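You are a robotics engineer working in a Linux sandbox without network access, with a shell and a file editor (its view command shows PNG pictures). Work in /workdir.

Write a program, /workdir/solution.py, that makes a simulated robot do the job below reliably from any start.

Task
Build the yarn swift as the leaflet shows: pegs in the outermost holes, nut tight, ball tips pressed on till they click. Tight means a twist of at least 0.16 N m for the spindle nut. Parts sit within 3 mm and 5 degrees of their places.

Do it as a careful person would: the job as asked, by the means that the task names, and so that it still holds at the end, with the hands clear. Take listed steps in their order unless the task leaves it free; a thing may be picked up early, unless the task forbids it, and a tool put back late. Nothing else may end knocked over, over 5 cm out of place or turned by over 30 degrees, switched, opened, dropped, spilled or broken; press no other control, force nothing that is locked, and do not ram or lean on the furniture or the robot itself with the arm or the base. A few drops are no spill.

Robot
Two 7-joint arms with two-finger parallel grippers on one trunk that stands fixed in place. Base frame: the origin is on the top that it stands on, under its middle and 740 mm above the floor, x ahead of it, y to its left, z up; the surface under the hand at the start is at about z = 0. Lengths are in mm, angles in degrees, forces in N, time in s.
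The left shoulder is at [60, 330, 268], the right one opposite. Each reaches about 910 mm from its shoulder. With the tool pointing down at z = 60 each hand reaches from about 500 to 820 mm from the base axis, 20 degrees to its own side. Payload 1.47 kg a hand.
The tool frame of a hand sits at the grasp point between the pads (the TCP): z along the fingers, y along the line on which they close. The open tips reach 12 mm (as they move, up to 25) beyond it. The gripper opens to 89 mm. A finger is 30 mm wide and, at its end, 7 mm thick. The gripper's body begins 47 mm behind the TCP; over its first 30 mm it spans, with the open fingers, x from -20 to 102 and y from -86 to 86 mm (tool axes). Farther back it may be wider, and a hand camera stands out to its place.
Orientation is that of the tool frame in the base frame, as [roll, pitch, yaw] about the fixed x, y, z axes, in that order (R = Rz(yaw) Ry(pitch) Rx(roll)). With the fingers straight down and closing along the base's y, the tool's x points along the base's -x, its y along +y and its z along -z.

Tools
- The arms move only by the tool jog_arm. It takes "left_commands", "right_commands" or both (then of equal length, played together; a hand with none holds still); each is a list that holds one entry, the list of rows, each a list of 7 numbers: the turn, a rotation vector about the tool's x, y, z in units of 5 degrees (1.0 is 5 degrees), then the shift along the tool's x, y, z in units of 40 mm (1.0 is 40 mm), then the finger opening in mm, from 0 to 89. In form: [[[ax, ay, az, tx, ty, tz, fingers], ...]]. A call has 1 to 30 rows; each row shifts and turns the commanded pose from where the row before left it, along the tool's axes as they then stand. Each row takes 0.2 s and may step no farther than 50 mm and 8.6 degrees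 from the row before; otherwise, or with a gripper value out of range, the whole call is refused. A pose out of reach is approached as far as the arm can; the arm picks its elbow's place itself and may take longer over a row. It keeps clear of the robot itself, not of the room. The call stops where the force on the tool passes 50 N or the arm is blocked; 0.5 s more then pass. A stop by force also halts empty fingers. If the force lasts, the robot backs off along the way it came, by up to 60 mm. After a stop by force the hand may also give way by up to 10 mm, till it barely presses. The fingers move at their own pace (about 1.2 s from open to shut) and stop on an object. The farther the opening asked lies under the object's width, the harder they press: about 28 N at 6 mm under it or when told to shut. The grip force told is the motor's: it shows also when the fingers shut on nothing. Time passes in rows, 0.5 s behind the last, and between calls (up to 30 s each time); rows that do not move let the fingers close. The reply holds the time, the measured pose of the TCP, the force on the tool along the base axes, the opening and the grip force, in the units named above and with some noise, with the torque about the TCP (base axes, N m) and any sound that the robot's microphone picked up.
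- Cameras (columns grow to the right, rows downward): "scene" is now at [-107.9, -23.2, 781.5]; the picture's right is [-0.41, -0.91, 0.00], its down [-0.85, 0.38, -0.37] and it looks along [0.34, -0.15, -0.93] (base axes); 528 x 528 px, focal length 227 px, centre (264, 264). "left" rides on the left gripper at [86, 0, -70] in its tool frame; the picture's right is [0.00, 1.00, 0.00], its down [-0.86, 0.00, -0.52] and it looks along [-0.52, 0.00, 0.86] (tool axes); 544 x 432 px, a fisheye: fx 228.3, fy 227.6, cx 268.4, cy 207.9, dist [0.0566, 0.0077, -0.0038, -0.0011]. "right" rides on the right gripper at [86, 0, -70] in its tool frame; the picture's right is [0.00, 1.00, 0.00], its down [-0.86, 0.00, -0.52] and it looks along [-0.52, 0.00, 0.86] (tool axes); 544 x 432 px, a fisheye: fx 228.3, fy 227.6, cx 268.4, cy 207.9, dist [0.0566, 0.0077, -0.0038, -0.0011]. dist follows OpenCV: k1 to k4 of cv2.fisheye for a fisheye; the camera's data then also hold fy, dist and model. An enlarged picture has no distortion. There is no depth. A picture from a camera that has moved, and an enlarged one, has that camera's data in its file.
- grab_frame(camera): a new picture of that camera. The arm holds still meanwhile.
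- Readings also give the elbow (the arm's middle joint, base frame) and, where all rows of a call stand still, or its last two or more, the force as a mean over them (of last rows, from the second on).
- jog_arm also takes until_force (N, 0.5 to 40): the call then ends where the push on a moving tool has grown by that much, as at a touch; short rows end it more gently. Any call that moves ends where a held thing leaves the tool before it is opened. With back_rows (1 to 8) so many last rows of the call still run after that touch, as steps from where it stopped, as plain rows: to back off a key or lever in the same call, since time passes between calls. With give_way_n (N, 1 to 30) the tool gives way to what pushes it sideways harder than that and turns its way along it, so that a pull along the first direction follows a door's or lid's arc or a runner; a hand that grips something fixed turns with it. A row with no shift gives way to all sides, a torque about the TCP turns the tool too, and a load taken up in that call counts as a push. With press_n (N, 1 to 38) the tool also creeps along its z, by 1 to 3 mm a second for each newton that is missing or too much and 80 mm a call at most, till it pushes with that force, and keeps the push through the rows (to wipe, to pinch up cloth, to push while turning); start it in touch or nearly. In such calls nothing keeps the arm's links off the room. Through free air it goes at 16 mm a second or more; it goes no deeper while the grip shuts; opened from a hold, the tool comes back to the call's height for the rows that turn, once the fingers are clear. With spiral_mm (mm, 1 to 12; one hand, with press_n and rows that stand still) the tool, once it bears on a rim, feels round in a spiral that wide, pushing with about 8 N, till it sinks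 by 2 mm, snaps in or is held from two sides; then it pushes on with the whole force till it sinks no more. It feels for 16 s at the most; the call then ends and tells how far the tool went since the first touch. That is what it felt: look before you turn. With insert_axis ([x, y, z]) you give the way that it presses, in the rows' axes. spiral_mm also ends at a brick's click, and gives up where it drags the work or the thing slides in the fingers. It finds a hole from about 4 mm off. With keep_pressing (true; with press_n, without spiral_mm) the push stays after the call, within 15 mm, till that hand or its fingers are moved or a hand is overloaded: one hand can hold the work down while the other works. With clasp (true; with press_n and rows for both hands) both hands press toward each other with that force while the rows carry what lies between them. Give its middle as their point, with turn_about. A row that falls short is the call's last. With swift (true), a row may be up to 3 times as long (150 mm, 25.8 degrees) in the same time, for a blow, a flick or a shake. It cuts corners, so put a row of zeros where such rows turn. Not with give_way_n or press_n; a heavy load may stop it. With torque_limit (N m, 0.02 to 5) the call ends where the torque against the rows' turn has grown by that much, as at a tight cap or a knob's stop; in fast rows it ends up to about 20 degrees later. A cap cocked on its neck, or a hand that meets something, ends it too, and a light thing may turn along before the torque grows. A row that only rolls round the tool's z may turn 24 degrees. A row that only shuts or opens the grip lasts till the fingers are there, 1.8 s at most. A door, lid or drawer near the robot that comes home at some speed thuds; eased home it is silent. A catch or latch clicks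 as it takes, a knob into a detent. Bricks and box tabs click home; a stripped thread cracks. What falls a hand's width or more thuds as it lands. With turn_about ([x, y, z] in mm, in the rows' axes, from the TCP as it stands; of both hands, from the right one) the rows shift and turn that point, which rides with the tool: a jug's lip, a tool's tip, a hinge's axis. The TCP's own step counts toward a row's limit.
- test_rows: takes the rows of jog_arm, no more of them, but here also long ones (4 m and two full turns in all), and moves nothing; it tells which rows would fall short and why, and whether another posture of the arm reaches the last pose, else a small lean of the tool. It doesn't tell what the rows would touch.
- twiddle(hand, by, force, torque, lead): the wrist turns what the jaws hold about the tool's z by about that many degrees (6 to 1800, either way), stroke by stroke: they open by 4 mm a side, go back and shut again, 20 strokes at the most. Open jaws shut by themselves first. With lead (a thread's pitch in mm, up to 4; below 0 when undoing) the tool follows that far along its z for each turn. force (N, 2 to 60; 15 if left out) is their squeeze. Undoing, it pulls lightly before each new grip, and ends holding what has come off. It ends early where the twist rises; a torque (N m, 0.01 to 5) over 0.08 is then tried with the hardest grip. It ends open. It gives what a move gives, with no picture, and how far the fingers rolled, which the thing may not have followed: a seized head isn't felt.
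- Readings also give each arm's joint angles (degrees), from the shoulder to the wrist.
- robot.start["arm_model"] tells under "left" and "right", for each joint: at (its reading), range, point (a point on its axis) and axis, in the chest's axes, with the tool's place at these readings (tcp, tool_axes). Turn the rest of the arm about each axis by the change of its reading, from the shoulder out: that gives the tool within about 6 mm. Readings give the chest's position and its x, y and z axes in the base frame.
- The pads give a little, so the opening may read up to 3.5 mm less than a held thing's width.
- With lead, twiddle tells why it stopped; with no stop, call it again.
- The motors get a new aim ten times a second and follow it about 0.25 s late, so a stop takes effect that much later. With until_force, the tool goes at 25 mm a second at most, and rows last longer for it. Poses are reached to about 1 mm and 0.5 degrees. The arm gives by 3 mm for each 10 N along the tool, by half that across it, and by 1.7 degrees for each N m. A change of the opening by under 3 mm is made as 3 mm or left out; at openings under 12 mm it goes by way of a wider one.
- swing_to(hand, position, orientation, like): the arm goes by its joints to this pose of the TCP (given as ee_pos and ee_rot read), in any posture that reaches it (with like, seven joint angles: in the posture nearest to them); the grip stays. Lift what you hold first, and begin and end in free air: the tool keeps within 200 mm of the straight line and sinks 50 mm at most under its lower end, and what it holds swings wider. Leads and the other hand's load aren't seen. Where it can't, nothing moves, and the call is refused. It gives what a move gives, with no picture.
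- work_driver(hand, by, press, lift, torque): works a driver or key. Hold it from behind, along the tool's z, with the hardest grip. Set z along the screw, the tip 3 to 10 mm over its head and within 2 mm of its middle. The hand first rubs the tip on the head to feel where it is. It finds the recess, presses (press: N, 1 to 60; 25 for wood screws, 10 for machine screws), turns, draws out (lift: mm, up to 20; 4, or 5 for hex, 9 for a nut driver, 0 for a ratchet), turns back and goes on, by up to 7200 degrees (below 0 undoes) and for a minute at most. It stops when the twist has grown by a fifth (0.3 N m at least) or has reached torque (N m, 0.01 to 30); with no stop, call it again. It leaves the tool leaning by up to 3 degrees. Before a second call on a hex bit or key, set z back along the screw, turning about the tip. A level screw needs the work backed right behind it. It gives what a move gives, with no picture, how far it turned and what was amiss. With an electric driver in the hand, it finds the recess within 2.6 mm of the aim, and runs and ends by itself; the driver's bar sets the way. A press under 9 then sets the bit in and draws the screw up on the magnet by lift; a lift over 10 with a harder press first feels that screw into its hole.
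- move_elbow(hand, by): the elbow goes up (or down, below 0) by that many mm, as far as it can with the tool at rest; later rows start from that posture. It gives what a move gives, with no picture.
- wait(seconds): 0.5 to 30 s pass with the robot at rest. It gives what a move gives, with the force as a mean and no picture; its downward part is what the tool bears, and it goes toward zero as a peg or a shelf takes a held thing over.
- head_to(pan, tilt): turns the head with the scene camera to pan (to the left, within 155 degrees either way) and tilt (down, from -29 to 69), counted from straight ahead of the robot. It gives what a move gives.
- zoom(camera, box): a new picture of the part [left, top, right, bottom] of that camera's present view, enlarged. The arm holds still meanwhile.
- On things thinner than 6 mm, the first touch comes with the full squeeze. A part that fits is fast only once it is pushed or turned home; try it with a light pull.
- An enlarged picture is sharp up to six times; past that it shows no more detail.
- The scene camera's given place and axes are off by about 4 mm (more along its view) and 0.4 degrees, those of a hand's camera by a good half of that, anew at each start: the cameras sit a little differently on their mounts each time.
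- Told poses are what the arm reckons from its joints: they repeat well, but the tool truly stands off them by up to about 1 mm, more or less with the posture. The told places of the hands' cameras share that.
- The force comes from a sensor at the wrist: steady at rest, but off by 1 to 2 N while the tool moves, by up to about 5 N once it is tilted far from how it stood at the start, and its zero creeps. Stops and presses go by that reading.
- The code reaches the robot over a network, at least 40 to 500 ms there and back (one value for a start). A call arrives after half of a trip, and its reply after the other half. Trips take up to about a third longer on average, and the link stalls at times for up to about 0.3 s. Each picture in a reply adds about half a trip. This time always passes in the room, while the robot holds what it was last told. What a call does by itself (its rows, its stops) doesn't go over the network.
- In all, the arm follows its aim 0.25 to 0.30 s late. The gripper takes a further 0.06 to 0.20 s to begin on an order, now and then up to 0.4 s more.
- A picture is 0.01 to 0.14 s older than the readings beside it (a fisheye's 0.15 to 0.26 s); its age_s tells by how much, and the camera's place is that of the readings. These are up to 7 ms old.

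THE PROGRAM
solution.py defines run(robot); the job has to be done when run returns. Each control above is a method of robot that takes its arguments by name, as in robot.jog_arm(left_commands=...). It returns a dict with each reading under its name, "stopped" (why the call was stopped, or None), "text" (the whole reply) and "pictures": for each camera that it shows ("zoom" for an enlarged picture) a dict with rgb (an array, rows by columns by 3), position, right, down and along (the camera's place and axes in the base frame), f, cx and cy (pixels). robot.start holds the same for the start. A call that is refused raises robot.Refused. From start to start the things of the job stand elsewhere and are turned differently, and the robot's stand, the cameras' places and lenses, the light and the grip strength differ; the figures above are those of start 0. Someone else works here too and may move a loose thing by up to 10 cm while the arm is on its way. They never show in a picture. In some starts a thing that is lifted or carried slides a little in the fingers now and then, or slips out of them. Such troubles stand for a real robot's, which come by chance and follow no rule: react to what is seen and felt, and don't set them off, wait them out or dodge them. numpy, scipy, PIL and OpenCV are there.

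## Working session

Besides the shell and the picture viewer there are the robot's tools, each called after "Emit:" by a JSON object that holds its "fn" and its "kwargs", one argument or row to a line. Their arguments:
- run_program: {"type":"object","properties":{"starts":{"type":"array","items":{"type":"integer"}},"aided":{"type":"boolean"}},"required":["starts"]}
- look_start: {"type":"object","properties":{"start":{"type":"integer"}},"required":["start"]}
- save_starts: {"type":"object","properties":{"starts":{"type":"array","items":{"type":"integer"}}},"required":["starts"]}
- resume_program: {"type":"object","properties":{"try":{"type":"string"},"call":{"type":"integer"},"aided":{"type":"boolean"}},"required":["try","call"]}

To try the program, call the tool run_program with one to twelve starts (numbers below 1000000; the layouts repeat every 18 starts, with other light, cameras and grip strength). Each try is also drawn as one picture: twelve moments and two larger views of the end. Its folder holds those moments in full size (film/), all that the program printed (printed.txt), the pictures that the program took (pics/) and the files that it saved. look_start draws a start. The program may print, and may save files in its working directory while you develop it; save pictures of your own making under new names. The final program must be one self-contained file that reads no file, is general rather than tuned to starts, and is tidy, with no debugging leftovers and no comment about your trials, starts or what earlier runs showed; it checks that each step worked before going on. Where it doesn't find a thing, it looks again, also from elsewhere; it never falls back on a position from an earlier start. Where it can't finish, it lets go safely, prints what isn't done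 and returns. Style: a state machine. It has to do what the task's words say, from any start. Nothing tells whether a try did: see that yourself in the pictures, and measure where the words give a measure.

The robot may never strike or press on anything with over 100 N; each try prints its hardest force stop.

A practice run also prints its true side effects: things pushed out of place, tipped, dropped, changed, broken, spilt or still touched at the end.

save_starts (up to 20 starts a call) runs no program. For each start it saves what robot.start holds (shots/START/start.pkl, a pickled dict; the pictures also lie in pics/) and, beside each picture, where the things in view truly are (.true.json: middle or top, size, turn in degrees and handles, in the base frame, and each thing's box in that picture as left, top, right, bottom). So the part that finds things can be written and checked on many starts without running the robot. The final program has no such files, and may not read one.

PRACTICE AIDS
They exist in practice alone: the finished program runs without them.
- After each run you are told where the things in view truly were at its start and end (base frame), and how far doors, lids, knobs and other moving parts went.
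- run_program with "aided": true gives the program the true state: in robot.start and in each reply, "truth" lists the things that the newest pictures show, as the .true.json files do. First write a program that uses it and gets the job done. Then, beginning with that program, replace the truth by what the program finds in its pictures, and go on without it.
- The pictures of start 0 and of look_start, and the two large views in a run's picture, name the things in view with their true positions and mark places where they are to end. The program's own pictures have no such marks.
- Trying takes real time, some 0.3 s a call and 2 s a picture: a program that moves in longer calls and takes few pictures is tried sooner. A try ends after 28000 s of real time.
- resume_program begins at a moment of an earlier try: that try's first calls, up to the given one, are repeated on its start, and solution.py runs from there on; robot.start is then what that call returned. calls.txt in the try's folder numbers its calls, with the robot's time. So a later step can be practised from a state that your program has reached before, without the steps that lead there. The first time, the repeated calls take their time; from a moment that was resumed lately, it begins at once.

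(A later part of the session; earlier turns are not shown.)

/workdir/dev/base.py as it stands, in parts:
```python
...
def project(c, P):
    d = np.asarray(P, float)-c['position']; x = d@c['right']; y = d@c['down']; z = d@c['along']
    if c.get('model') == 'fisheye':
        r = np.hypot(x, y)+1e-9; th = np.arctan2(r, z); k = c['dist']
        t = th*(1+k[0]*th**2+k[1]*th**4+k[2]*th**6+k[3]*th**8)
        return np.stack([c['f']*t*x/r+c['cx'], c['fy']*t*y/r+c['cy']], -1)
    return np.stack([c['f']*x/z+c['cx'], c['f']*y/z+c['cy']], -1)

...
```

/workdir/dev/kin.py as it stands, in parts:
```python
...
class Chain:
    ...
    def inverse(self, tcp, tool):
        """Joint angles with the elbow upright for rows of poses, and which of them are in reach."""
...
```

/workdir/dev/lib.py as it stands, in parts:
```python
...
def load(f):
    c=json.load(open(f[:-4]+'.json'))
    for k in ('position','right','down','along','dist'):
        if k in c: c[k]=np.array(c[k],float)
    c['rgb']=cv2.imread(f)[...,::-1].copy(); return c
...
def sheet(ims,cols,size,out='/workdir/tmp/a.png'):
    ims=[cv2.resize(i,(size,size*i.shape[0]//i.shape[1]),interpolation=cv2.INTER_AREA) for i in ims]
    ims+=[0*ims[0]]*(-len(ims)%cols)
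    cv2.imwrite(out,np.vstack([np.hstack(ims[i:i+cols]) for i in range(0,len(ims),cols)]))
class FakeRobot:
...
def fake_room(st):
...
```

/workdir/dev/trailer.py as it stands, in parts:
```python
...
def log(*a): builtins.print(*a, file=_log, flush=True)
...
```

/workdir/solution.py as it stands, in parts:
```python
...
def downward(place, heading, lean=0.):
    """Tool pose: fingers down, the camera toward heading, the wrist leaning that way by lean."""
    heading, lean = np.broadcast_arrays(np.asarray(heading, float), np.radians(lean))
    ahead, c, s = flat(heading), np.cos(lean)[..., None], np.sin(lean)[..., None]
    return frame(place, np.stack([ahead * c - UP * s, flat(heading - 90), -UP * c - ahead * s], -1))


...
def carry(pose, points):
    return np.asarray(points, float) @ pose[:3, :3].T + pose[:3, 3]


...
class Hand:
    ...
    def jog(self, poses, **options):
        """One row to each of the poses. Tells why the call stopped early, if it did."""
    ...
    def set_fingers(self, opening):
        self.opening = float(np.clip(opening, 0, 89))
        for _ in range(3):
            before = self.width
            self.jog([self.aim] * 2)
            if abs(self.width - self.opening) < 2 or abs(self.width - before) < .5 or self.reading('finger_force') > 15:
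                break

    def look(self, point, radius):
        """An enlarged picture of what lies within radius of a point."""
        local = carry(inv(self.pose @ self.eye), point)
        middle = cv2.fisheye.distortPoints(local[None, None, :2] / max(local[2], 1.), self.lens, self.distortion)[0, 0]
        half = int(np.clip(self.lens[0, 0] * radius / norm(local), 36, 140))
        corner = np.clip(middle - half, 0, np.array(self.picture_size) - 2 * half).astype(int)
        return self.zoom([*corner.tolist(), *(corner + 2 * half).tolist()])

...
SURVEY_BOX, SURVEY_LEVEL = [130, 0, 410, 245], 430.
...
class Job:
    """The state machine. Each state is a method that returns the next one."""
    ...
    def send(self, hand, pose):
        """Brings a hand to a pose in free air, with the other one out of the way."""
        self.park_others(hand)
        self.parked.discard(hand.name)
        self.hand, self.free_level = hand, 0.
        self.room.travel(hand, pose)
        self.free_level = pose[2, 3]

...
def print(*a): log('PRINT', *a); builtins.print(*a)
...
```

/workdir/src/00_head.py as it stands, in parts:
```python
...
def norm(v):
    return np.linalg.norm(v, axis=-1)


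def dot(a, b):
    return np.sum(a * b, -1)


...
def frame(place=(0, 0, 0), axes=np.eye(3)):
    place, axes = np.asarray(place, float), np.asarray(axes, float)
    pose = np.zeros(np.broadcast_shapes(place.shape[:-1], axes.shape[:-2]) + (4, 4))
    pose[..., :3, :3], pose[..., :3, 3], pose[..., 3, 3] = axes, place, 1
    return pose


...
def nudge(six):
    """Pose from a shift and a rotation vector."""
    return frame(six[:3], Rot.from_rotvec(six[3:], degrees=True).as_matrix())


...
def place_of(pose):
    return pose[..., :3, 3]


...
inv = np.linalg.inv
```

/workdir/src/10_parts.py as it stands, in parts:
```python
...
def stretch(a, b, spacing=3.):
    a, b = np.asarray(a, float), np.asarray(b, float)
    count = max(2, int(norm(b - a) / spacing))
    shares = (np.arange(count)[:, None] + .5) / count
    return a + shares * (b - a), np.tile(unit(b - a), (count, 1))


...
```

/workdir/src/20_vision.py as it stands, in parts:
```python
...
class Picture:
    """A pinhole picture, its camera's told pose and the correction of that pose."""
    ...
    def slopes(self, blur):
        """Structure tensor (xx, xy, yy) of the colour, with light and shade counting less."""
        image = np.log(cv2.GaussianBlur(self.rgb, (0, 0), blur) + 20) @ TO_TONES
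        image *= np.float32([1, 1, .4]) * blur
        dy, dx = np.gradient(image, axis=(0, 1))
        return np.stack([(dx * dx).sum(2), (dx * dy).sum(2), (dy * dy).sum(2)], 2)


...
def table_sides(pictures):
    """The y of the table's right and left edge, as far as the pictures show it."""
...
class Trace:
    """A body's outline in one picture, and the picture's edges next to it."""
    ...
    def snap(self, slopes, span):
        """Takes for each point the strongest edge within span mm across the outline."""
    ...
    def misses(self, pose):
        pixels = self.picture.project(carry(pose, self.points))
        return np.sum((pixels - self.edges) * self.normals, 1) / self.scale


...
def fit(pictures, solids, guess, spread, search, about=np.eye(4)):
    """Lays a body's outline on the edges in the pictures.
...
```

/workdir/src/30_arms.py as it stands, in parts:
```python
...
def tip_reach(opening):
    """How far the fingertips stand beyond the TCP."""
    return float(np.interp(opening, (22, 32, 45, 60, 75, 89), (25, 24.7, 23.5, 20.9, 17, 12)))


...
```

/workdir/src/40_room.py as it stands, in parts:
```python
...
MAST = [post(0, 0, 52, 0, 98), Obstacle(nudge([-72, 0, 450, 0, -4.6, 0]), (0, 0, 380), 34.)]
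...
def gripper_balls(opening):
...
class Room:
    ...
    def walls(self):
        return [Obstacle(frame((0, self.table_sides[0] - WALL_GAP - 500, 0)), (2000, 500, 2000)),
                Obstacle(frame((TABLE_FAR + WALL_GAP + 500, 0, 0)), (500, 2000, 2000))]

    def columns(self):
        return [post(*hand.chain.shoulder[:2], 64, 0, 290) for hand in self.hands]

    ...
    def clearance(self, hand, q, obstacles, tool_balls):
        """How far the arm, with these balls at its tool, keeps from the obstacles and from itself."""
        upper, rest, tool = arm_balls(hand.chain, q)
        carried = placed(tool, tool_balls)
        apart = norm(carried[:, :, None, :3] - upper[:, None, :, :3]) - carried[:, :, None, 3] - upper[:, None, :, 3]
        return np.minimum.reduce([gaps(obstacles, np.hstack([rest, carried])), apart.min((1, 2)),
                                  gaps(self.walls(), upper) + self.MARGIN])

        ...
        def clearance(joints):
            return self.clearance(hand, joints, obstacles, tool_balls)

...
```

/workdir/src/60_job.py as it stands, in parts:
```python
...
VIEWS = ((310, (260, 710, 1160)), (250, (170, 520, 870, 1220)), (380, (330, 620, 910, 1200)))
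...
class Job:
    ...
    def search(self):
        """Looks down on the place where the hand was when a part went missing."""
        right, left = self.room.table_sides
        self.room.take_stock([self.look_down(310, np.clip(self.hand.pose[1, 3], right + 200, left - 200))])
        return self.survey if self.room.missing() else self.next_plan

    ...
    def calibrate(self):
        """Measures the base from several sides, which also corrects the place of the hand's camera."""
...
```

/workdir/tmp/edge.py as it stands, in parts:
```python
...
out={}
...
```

View /workdir/tmp/a.png

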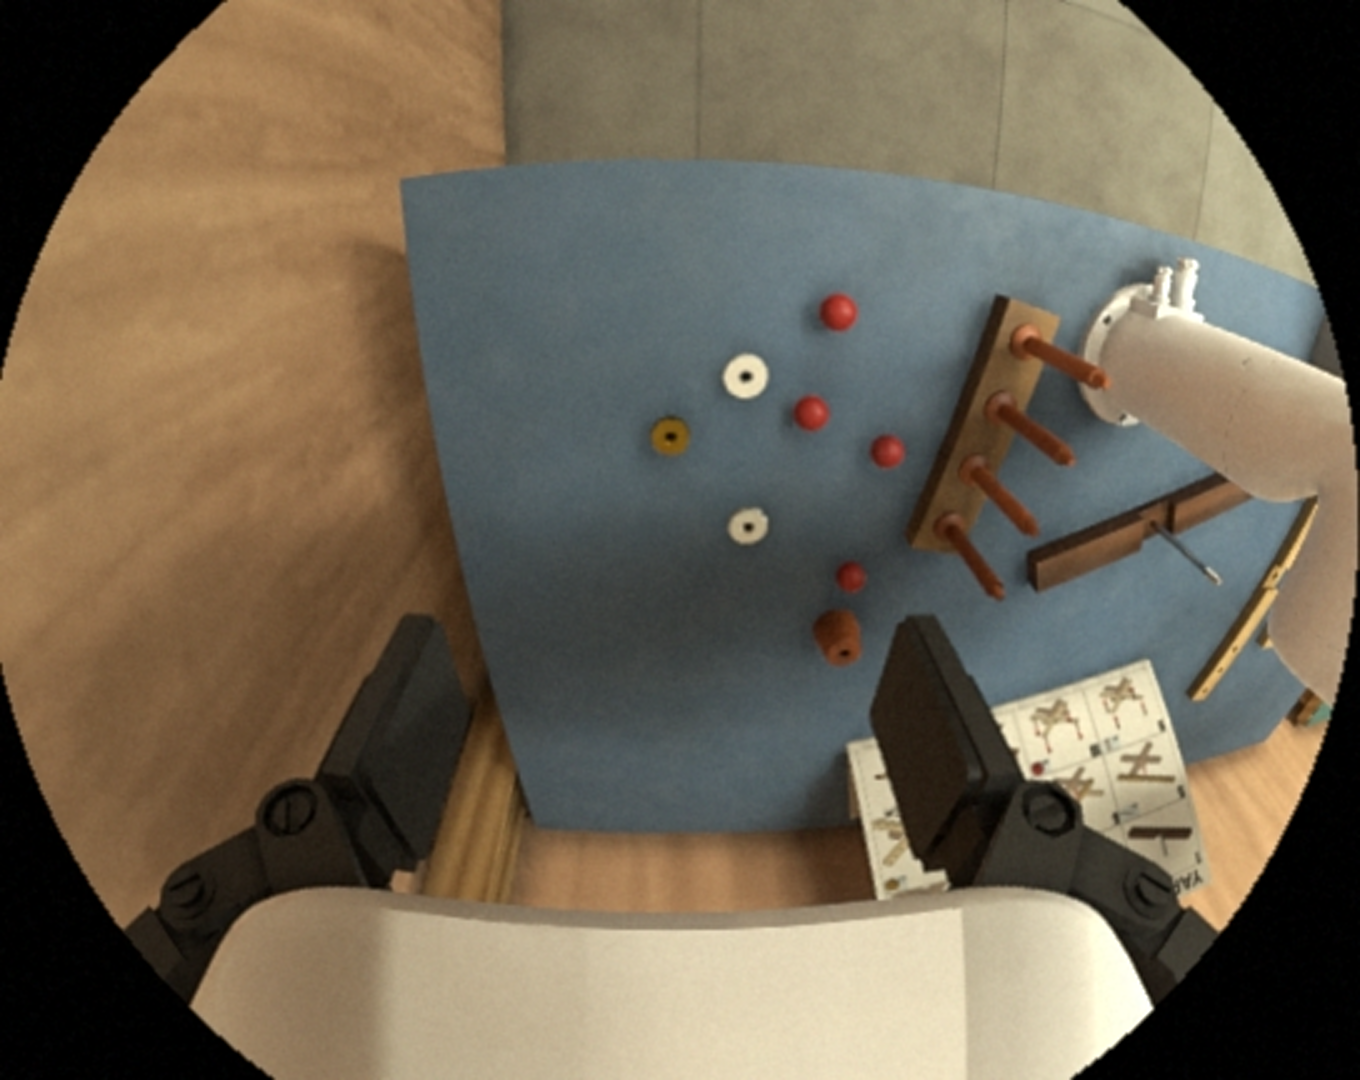

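```bash
cd /workdir && cp -r src tmp/src_037 && cat dev/build.py && cat src/*.py > solution.py && cat >> solution.py <<'E'


def run(robot):
    import pickle
    job = Job(robot); out = []
    for hand in job.hands:
        y = hand.chain.shoulder[1] * .6
        for tag, pose in (('high', downward((310, y, SURVEY_LEVEL), 0)), ('lean', downward((330, y, SURVEY_LEVEL), 0, -35))):
            try:
                job.send(hand, pose)
            except Trouble as t:
                print(t); continue
            for opening in (46, 89) if tag == 'high' else (89, 46):
                hand.set_fingers(opening)
                hand.jog([hand.aim] * 2)
                p = hand.look(carry(hand.pose, (0, 0, 8)), opening / 2 + 22)
                out.append((hand.name, tag, hand.width, hand.pose, hand.eye, p.told, p.focal, p.centre, p.rgb.astype(np.uint8)))
    pickle.dump(out, open('fingers.pkl', 'wb'))
E
```

```text
import sys,glob,re,base64,zlib
# build.py final | dev [rundir call [experiment.py]]
src=''.join(open(f).read() for f in sorted(glob.glob('/workdir/src/*.py')))
if sys.argv[1]!='final':
    states=re.findall(r'    def (\w+)\(self\):',src[src.index('# -- states'):])
    states=[s for s in states if s not in('seat_pose','let_go')]
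    res=None
    if len(sys.argv)>2:
        c=int(sys.argv[3]); res=(c,base64.b64encode(zlib.compress(open(glob.glob(f'/workdir/runs/{sys.argv[2]}*/state_{c:04d}.pkl')[0],'rb').read())).decode())
    src+=f'\n_STATES={states}\n_RESUME={res!r}\n'+open('/workdir/dev/trailer.py').read()
    if len(sys.argv)>4: src+=open(sys.argv[4]).read()
compile(src,'solution.py','exec'); open('/workdir/solution.py','w').write(src)
```

Emit:
{"fn": "run_program", "kwargs": {
  "starts": [20,36,44,49,54,55,56,58,60,61,64,65]
}}

```text
start 20: the program ran to its end; ended at 40 s after 32 calls; force stops 0; side effects: none; picture: runs/038_start20/film.png
truly, at the start (base frame, mm): 
truly, at the end (base frame, mm):

start 36: the program ran to its end; ended at 53 s after 32 calls; force stops 0; side effects: none; picture: runs/038_start36/film.png
truly, at the start (base frame, mm): 
truly, at the end (base frame, mm):

start 44: the program ran to its end; ended at 44 s after 26 calls; force stops 0; side effects: none; picture: runs/038_start44/film.png
truly, at the start (base frame, mm): 
truly, at the end (base frame, mm): 
the right arm was stopped: stopped (right hand): the arm was blocked (forearm on something outside); the commanded pose is now the measured one

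start 49: the program ran to its end; ended at 43 s after 31 calls; force stops 0; side effects: none; picture: runs/038_start49/film.png
truly, at the start (base frame, mm): 
truly, at the end (base frame, mm):

start 54: the program ran to its end; ended at 37 s after 32 calls; force stops 0; side effects: none; picture: runs/038_start54/film.png
truly, at the start (base frame, mm): 
truly, at the end (base frame, mm):

start 55: the program ran to its end; ended at 36 s after 25 calls; force stops 0; side effects: none; picture: runs/038_start55/film.png
truly, at the start (base frame, mm): 
truly, at the end (base frame, mm): 
the right arm was stopped: stopped (right hand): the arm was blocked (forearm on something outside); the commanded pose is now the measured one

start 56: the program ran to its end; ended at 47 s after 32 calls; force stops 0; side effects: none; picture: runs/038_start56/film.png
truly, at the start (base frame, mm): 
truly, at the end (base frame, mm):

start 58: the program ran to its end; ended at 40 s after 32 calls; force stops 0; side effects: none; picture: runs/038_start58/film.png
truly, at the start (base frame, mm): 
truly, at the end (base frame, mm):

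start 60: the program ran to its end; ended at 41 s after 32 calls; force stops 0; side effects: none; picture: runs/038_start60/film.png
truly, at the start (base frame, mm): 
truly, at the end (base frame, mm):

start 61: the program ran to its end; ended at 42 s after 32 calls; force stops 0; side effects: none; picture: runs/038_start61/film.png
truly, at the start (base frame, mm): 
truly, at the end (base frame, mm):

start 64: the program ran to its end; ended at 43 s after 31 calls; force stops 0; side effects: none; picture: runs/038_start64/film.png
truly, at the start (base frame, mm): 
truly, at the end (base frame, mm):

start 65: the program ran to its end; ended at 34 s after 26 calls; force stops 0; side effects: none; picture: runs/038_start65/film.png
truly, at the start (base frame, mm): 
truly, at the end (base frame, mm): 
the right arm was stopped: stopped (right hand): the arm was blocked (forearm on something outside); the commanded pose is now the measured one
```

View /workdir/runs/038_start65/film.png

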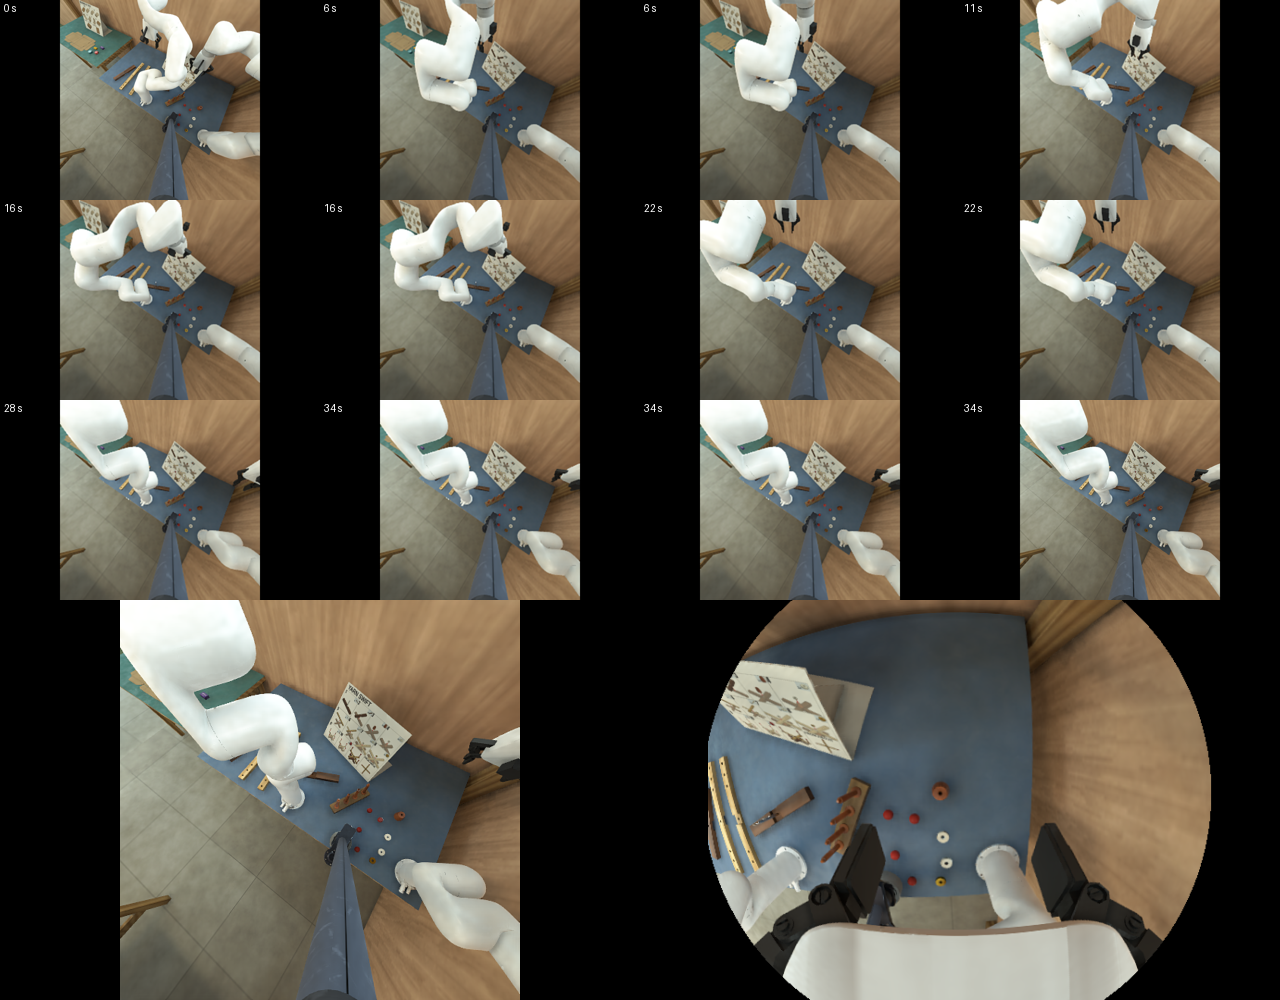

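```bash
cd /workdir && python3 dev/build.py final && mkdir -p tmp/fing && for r in runs/038_*; do cp $r/fingers.pkl tmp/fing/${r##*start}.pkl; done; cat runs/038_start65/calls.txt | tail -14; cat > tmp/f1.py <<'E'
exec(open('/workdir/dev/lib.py').read())
ims=[]
for s in (58,64):
    for o in pickle.load(open(f'tmp/fing/{s}.pkl','rb')): ims.append(o[-1][...,::-1].copy())
sheet(ims,4,380,'tmp/b.png')
E
python3 tmp/f1.py
```

```text
13 17.5 s zoom
14 19.3 s jog_arm
15 20.3 s jog_arm
16 20.5 s zoom
17 22.4 s swing_to
18 24.2 s swing_to
19 25.7 s swing_to
20 27.6 s jog_arm
21 28.6 s jog_arm
22 28.8 s zoom
23 30.7 s jog_arm
24 31.8 s jog_arm
25 31.9 s zoom
26 34.1 s swing_to
```

View /workdir/tmp/b.png

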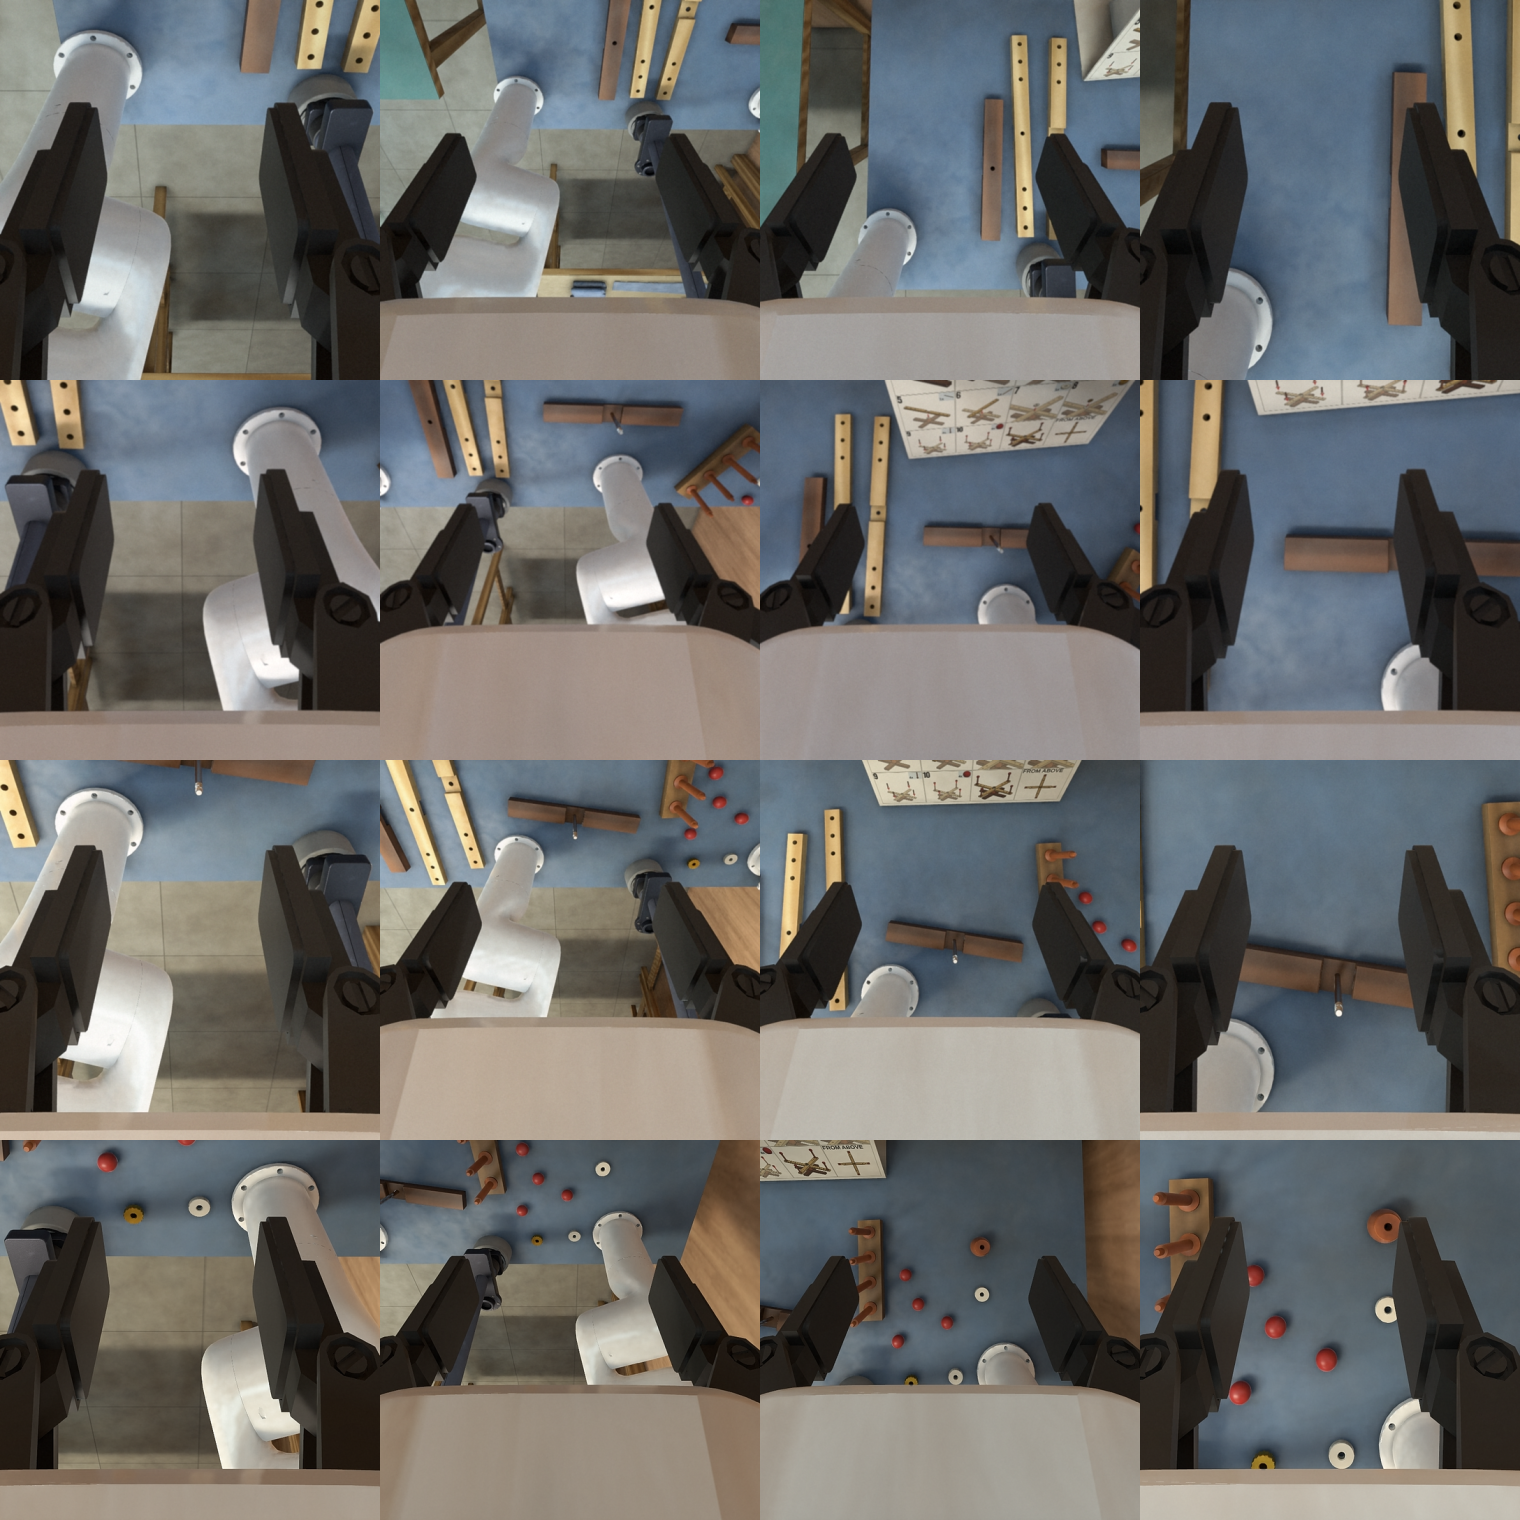

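```bash
cd /workdir && cat > tmp/f2.py <<'E'
exec(open('/workdir/dev/lib.py').read())
for s in range(18):
    room=fake_room(s); h=room.hands[1]
    r=FakeRobot(s); first=table_sides([Picture(r.start['pictures']['scene'])])
    def c(p): 
        q,ok=h.chain.inverse(p); return room.clearance(h,q,room.walls()+MAST+room.columns(),gripper_balls(89))[0] if ok[0] else np.nan
    right=room.table_sides[0]
    print(s,first,room.table_sides,'lean %.0f'%c(downward((330,-198,430),0,-35)),'views',[round(c(downward((x,right+y,430),0))) for x,ys in VIEWS for y in ys if right+y<=0],'search',np.nanmin([c(downward((310,y,430),0)) for y in np.arange(right+200,1,10)]).round())
E
python3 tmp/f2.py
```

```text
0 (np.float64(-920.0), np.float64(650.0)) (np.float64(-920.0), np.float64(650.0)) lean 158 views [196, 176, 168, 156, 188, 196, 185, 192] search 163.0
1 (np.float64(-400.0), np.float64(760.0)) (np.float64(-410.0), np.float64(980.0)) lean -60 views [29, 10, 83] search 28.0
2 (np.float64(-1020.0), np.float64(380.0)) (np.float64(-1020.0), np.float64(380.0)) lean 158 views [182, 172, 167, 125, 173, 186, 186, 195] search 163.0
3 (np.float64(-410.0), np.float64(980.0)) (np.float64(-420.0), np.float64(980.0)) lean -50 views [38, 26, 89] search 38.0
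4 (np.float64(-1010.0), np.float64(390.0)) (np.float64(-1010.0), np.float64(390.0)) lean 158 views [185, 172, 168, 124, 175, 188, 185, 196] search 163.0
5 (np.float64(-410.0), np.float64(840.0)) (np.float64(-410.0), np.float64(970.0)) lean -60 views [29, 11, 83] search 28.0
6 (np.float64(-870.0), np.float64(380.0)) (np.float64(-1010.0), np.float64(380.0)) lean 158 views [184, 172, 168, 124, 175, 188, 185, 195] search 163.0
7 (np.float64(-1020.0), np.float64(390.0)) (np.float64(-1020.0), np.float64(390.0)) lean 158 views [182, 172, 167, 125, 173, 186, 186, 195] search 163.0
8 (np.float64(-410.0), np.float64(990.0)) (np.float64(-410.0), np.float64(990.0)) lean -60 views [29, 10, 83] search 28.0
9 (np.float64(-430.0), np.float64(930.0)) (np.float64(-430.0), np.float64(980.0)) lean -40 views [48, 43, 96] search 48.0
10 (np.float64(-520.0), np.float64(880.0)) (np.float64(-520.0), np.float64(880.0)) lean 50 views [158, 163, 171, 172] search 138.0
11 (np.float64(-420.0), np.float64(960.0)) (np.float64(-420.0), np.float64(980.0)) lean -50 views [38, 26, 89] search 38.0
12 (np.float64(-900.0), np.float64(480.0)) (np.float64(-910.0), np.float64(480.0)) lean 158 views [196, 177, 168, 164, 190, 196, 185, 191] search 163.0
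13 (np.float64(-450.0), np.float64(950.0)) (np.float64(-460.0), np.float64(950.0)) lean -10 views [80, 97, 118] search 78.0
14 (np.float64(-430.0), np.float64(960.0)) (np.float64(-430.0), np.float64(980.0)) lean -40 views [48, 43, 96] search 48.0
15 (np.float64(-1020.0), np.float64(380.0)) (np.float64(-1020.0), np.float64(380.0)) lean 158 views [182, 172, 167, 125, 174, 186, 186, 195] search 163.0
16 (np.float64(-900.0), np.float64(490.0)) (np.float64(-910.0), np.float64(490.0)) lean 158 views [196, 177, 168, 163, 190, 196, 185, 191] search 163.0
17 (np.float64(-470.0), np.float64(930.0)) (np.float64(-470.0), np.float64(930.0)) lean -0 views [92, 116, 127] search 88.0
```

```bash
cd /workdir && cat > tmp/f3.py <<'E'
exec(open('/workdir/dev/lib.py').read())
import re
M={}
for r in glob.glob('runs/03[367]_*'):
    t=open(r+'/log.txt').read(); m=re.search(r'  mount \[(.*?)\] \[(.*?)\]',t)
    if m:
        h=re.search(r'STATE calibrate.*\n\s+\d+ \S+ \S+ (\w)',t).group(1)
        M[int(r.split('start')[1])]=(h,nudge(np.r_[np.array(m.group(1).split(),float),np.array(m.group(2).split(),float)/10]))
def P(o,mount=np.eye(4)):
    name,tag,w,pose,eye,told,f,c,rgb=o
    return Picture(dict(right=told[:3,0],down=told[:3,1],along=told[:3,2],position=told[:3,3],f=f,cx=c[0]+.5,cy=c[1]+.5,rgb=rgb),mount)
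D={int(os.path.basename(f)[:-4]):pickle.load(open(f,'rb')) for f in glob.glob('tmp/fing/*.pkl')}
if __name__=='__main__' and len(sys.argv)>1:
  ims=[]
  for s in (58,64,20):
    for o in D[s]:
        if o[0][0]==M[s][0] and o[1]=='lean':
            p=P(o,M[s][1]); im=np.clip(p.rgb[...,::-1]*1.8,0,255).astype(np.uint8).copy(); w=o[2]; t=tip_reach(w)
            for sg in(1,-1):
                pts=np.array([(15,w/2+7,t-14),(15,w/2+7,t),(15,w/2,t),(-15,w/2,t),(-15,w/2,t-30)])*[1,sg,1]
                cv2.polylines(im,[(p.project(carry(o[3],pts))*16).astype(np.int32)],False,(0,255,0),1,cv2.LINE_AA,4)
            ims.append(im); print(s,w,im.shape)
  sheet(ims[1::2]+ims[0::2],3,544)
E
python3 tmp/f3.py 1
```

```text
58 88.9 (544, 544, 3)
58 46.0 (544, 544, 3)
64 88.7 (544, 544, 3)
64 46.4 (544, 544, 3)
20 88.8 (544, 544, 3)
20 46.0 (544, 544, 3)
```

View /workdir/tmp/a.png

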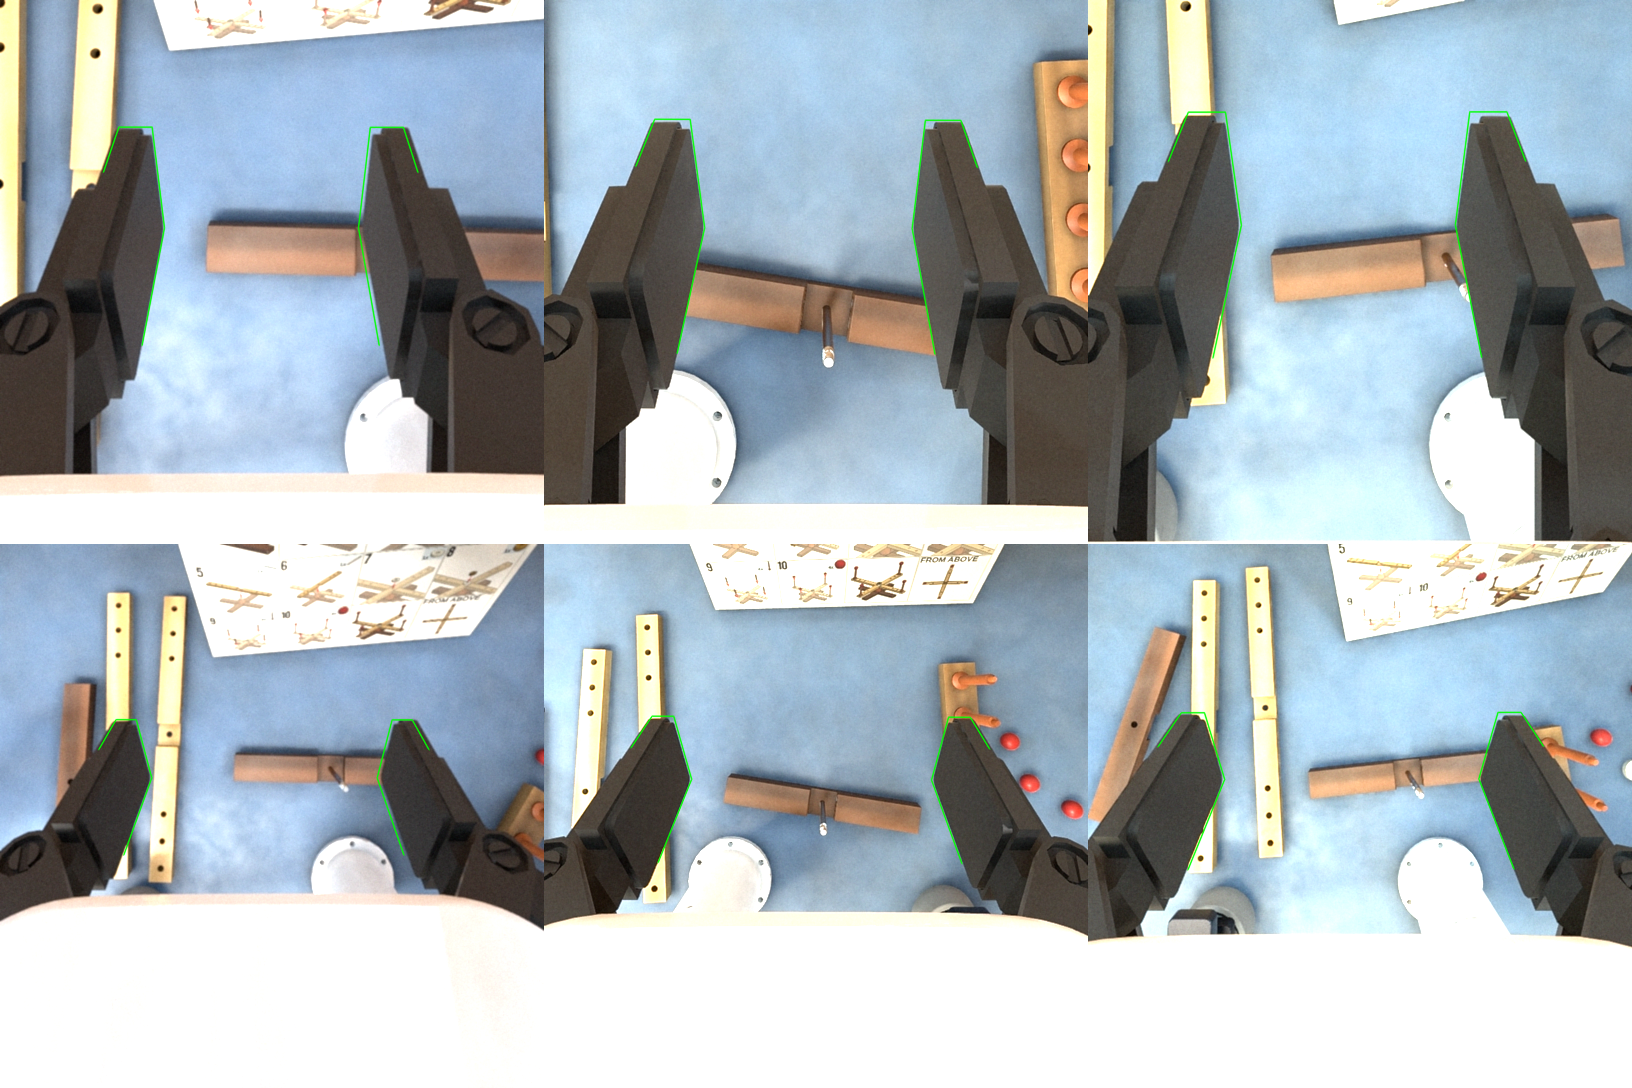

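```bash
cd /workdir && cat > tmp/f4.py <<'E'
exec(open('/workdir/tmp/f3.py').read())
class Fingers(namedtuple('Fingers','opening d')):
    def lines(self):
        a,b,c,e,f=self.d
        return [((-13,a,0),(13,a,0)),((-15,b,-3),(-15,b,-30)),((15,2.5,c),(15,6.5,c)),((15,e,-1),(15,e,-9)),((15,f,-13),(15,f,-25))]
    def edges(self,eye):
        o=np.array([0,self.opening/2,tip_reach(self.opening)])
        return [stretch((o+a)*[1,s,1],(o+b)*[1,s,1],norm(np.subtract(a,b))/12.01) for s in(1,-1) for a,b in self.lines()]
    def holds(self,p): return np.zeros(p.shape[:-1],bool)
d=np.array([0,0,0,7,9.])
for it in range(3):
    R=[]
    for s in D:
        for o in D[s]:
            if o[0][0]!=M[s][0]: continue
            p=P(o,M[s][1]); t=Trace(p,[Fingers(o[2],d)],o[3]); t.snap(p.slopes(1.5),1.8)
            if len(t.points)!=120: continue
            m=t.misses(o[3]); J=[]
            for k in range(5):
                t2=Trace(p,[Fingers(o[2],d+np.eye(5)[k]*.1)],o[3]); J.append(dot(t2.pixels-t.pixels,t.normals)/t.scale/.1)
            J=np.sum(J,0); R.append([o[2],*np.median((-m/J).reshape(2,5,12),2).mean(0)])
    R=np.array(R)
    for sel in (R[:,0]<60,R[:,0]>60): print(np.median(R[sel],0),R[sel].std(0))
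    d=d+np.median(R[R[:,0]<60,1:],0); print(d)
E=[]
for s in sorted(D):
    for o in D[s]:
        p=P(o); f=fit([p],[Fingers(o[2],d)],o[3],(5,5,5,0,0,0),(6,6,10),frame(axes=o[4][:3,:3]))
        est=place_of(inv(p.told)@o[3]@inv(f.pose)@p.told)
        ref=''
        if o[0][0]==M[s][0]:
            q=carry(inv(o[4]),(0,0,20)); ref=q-carry(inv(M[s][1]),q); E.append([o[2],*(est-ref)])
        print(s,o[0],o[1],o[2],'%.2f'%f.support,est,ref)
E=np.array(E)
for sel in (E[:,0]<60,E[:,0]>60): print(E[sel].mean(0),E[sel].std(0))
E
python3 tmp/f4.py
```

```text
[46.    0.3   0.23 -1.03  0.2   0.57] [0.32 0.15 0.15 0.49 0.22 0.78]
[88.8   0.5   0.24 -1.24  0.18 -0.8 ] [0.14 0.31 0.32 0.51 0.32 0.42]
[ 0.3   0.23 -1.03  7.2   9.57]
[46.    0.01 -0.    0.    0.06  0.77] [0.32 0.15 0.15 0.49 0.22 0.42]
[88.8   0.2   0.08 -0.2  -0.02 -1.07] [0.14 0.32 0.3  0.5  0.32 0.51]
[ 0.31  0.23 -1.03  7.25 10.35]
[46.    0.01 -0.    0.   -0.04  0.06] [0.32 0.15 0.15 0.49 0.21 0.29]
[88.8   0.2   0.08 -0.2  -0.07 -0.4 ] [0.14 0.31 0.3  0.5  0.32 0.75]
[ 0.33  0.23 -1.03  7.21 10.41]
20 left high 45.5 0.91 [ 1.65  0.16 -0.63] 
20 left high 88.8 0.79 [ 1.72  0.23 -0.88] 
20 left lean 88.8 0.80 [ 1.56  0.63 -0.98] 
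20 left lean 45.5 0.90 [ 1.45  0.64 -1.34] 
20 right high 46.0 0.90 [2.3  2.89 6.07] [2.45 3.22 6.76]
20 right high 88.8 0.81 [2.3  2.79 7.17] [2.45 3.22 6.76]
20 right lean 88.8 0.84 [2.59 2.97 7.46] [2.45 3.22 6.76]
20 right lean 46.0 0.91 [2.5  3.   7.07] [2.45 3.22 6.76]
36 left high 46.0 0.93 [ 3.23 -2.    1.37] 
36 left high 88.4 0.79 [ 3.24 -2.06  2.13] 
36 left lean 88.4 0.82 [ 3.14 -2.38  2.2 ] 
36 left lean 46.4 0.91 [ 3.13 -2.47  1.61] 
36 right high 45.6 0.92 [-1.29 -2.56  5.91] [-1.06 -2.43  6.16]
36 right high 88.8 0.80 [-1.4  -2.6   5.66] [-1.06 -2.43  6.16]
36 right lean 88.8 0.85 [-1.48 -2.52  5.84] [-1.06 -2.43  6.16]
36 right lean 45.6 0.94 [-1.38 -2.52  5.59] [-1.06 -2.43  6.16]
44 left high 46.4 0.91 [ 0.54 -0.76 -5.23] [ 0.85 -0.94 -5.  ]
44 left high 89.0 0.74 [ 0.67 -0.92 -5.42] [ 0.85 -0.94 -5.  ]
44 left lean 89.0 0.84 [ 0.9  -0.96 -5.46] [ 0.85 -0.94 -5.  ]
44 left lean 46.1 0.95 [ 0.96 -0.96 -5.83] [ 0.85 -0.94 -5.  ]
44 right high 46.1 0.92 [-0.05  0.71  0.81] 
44 right high 89.0 0.81 [-0.16  0.72  1.  ] 
49 left high 46.0 0.88 [-1.56  1.4   4.74] [-1.2   0.95  3.87]
49 left high 88.8 0.81 [-1.41  0.91  5.18] [-1.2   0.95  3.87]
49 left lean 88.8 0.87 [-1.31  0.86  5.1 ] [-1.2   0.95  3.87]
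49 left lean 45.6 0.89 [-1.31  0.86  4.62] [-1.2   0.95  3.87]
49 right high 46.0 0.92 [ 1.69 -0.82  1.04] 
49 right high 88.4 0.79 [ 1.65 -0.93  0.97] 
49 right lean 88.4 0.79 [ 1.9  -1.11  0.88] 
49 right lean 46.0 0.91 [ 1.93 -1.    0.38] 
54 left high 46.1 0.90 [-0.3   2.37  0.29] 
54 left high 88.8 0.80 [-0.38  2.24  0.75] 
54 left lean 88.8 0.82 [-0.34  2.29  1.  ] 
54 left lean 46.3 0.90 [-0.31  2.4   0.56] 
54 right high 45.6 0.89 [ 4.12 -1.2   1.76] [ 4.3  -1.27  1.68]
54 right high 88.8 0.79 [ 4.   -1.12  2.21] [ 4.3  -1.27  1.68]
54 right lean 88.8 0.81 [ 4.25 -1.38  2.4 ] [ 4.3  -1.27  1.68]
54 right lean 46.3 0.90 [ 4.27 -1.33  2.  ] [ 4.3  -1.27  1.68]
55 left high 45.5 0.91 [-1.58 -1.95 -0.27] [-1.58 -1.98 -0.41]
55 left high 88.4 0.81 [-1.51 -1.95  0.05] [-1.58 -1.98 -0.41]
55 left lean 88.4 0.81 [-1.55 -1.81  0.31] [-1.58 -1.98 -0.41]
55 left lean 46.1 0.90 [-1.64 -1.84 -0.25] [-1.58 -1.98 -0.41]
55 right high 46.4 0.92 [ 0.38 -0.15  0.53] 
55 right high 88.7 0.81 [ 0.31 -0.18  0.5 ] 
56 left high 46.1 0.91 [-1.57 -2.69  0.47] 
56 left high 88.7 0.78 [-1.54 -2.67  1.16] 
56 left lean 88.7 0.82 [-1.47 -2.72  1.01] 
56 left lean 45.5 0.92 [-1.5  -2.69  1.09] 
56 right high 46.4 0.90 [3.96 2.26 0.57] [3.85 2.69 1.06]
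56 right high 88.7 0.80 [3.89 2.28 1.09] [3.85 2.69 1.06]
56 right lean 88.7 0.86 [3.93 2.37 1.24] [3.85 2.69 1.06]
56 right lean 45.5 0.90 [3.9  2.41 0.67] [3.85 2.69 1.06]
58 left high 46.0 0.93 [ 2.54 -2.86  5.11] 
58 left high 88.9 0.85 [ 2.7  -2.72  5.8 ] 
58 left lean 88.9 0.82 [ 2.67 -2.69  6.21] 
58 left lean 45.5 0.94 [ 2.62 -2.75  5.71] 
58 right high 46.0 0.91 [ 2.14 -1.12 -6.76] [ 2.18 -1.28 -8.47]
58 right high 88.9 0.76 [ 1.97 -1.2  -6.97] [ 2.18 -1.28 -8.47]
58 right lean 88.9 0.80 [ 1.88 -0.93 -6.78] [ 2.18 -1.28 -8.47]
58 right lean 46.0 0.89 [ 1.91 -0.79 -6.67] [ 2.18 -1.28 -8.47]
60 left high 46.5 0.92 [-0.44 -1.62 -2.76] 
60 left high 88.8 0.79 [-0.7  -1.76 -2.63] 
60 left lean 88.8 0.83 [-0.42 -1.45 -2.17] 
60 left lean 45.5 0.92 [-0.47 -1.45 -2.15] 
60 right high 45.5 0.93 [ 2.15 -0.62  1.48] [ 2.29 -0.87  1.83]
60 right high 88.8 0.79 [ 1.83 -0.57  0.88] [ 2.29 -0.87  1.83]
60 right lean 88.8 0.79 [ 2.26 -0.46  0.93] [ 2.29 -0.87  1.83]
60 right lean 46.0 0.91 [ 2.3  -0.4   1.07] [ 2.29 -0.87  1.83]
61 left high 45.8 0.93 [0.51 1.16 3.32] 
61 left high 88.9 0.80 [0.53 1.14 2.85] 
61 left lean 88.9 0.83 [0.55 1.33 2.78] 
61 left lean 45.8 0.90 [0.57 1.27 2.55] 
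61 right high 45.8 0.92 [ 1.44 -0.71 -1.29] [ 1.39 -0.63 -2.03]
61 right high 88.9 0.78 [ 1.37 -0.89 -1.85] [ 1.39 -0.63 -2.03]
61 right lean 88.9 0.83 [ 1.49 -0.88 -2.16] [ 1.39 -0.63 -2.03]
61 right lean 45.5 0.89 [ 1.55 -0.88 -2.5 ] [ 1.39 -0.63 -2.03]
64 left high 46.4 0.91 [2.39 1.44 0.03] [2.36 1.69 0.28]
64 left high 88.7 0.77 [2.44 1.27 0.83] [2.36 1.69 0.28]
64 left lean 88.7 0.80 [2.4  1.59 0.95] [2.36 1.69 0.28]
64 left lean 46.4 0.90 [ 2.4   1.75 -0.  ] [2.36 1.69 0.28]
64 right high 46.1 0.91 [ 2.74  3.66 -1.58] 
64 right high 88.7 0.80 [ 2.71  3.67 -0.7 ] 
64 right lean 88.7 0.80 [ 2.82  3.58 -0.47] 
64 right lean 45.6 0.89 [ 2.8   3.64 -0.35] 
65 left high 46.3 0.89 [ 2.3   2.56 -3.1 ] [ 2.08  1.73 -3.91]
65 left high 88.9 0.78 [ 2.39  2.41 -3.35] [ 2.08  1.73 -3.91]
65 left lean 88.9 0.80 [ 1.65  2.3  -3.11] [ 2.08  1.73 -3.91]
65 left lean 46.0 0.89 [ 1.6   2.35 -2.81] [ 2.08  1.73 -3.91]
65 right high 46.3 0.91 [-0.02  2.46  1.18] 
65 right high 88.9 0.78 [-0.11  2.34  0.92] 
[45.94 -0.08  0.06  0.13] [0.32 0.18 0.32 0.73]
[88.79 -0.09 -0.01  0.35] [0.14 0.2  0.3  0.7 ]
```

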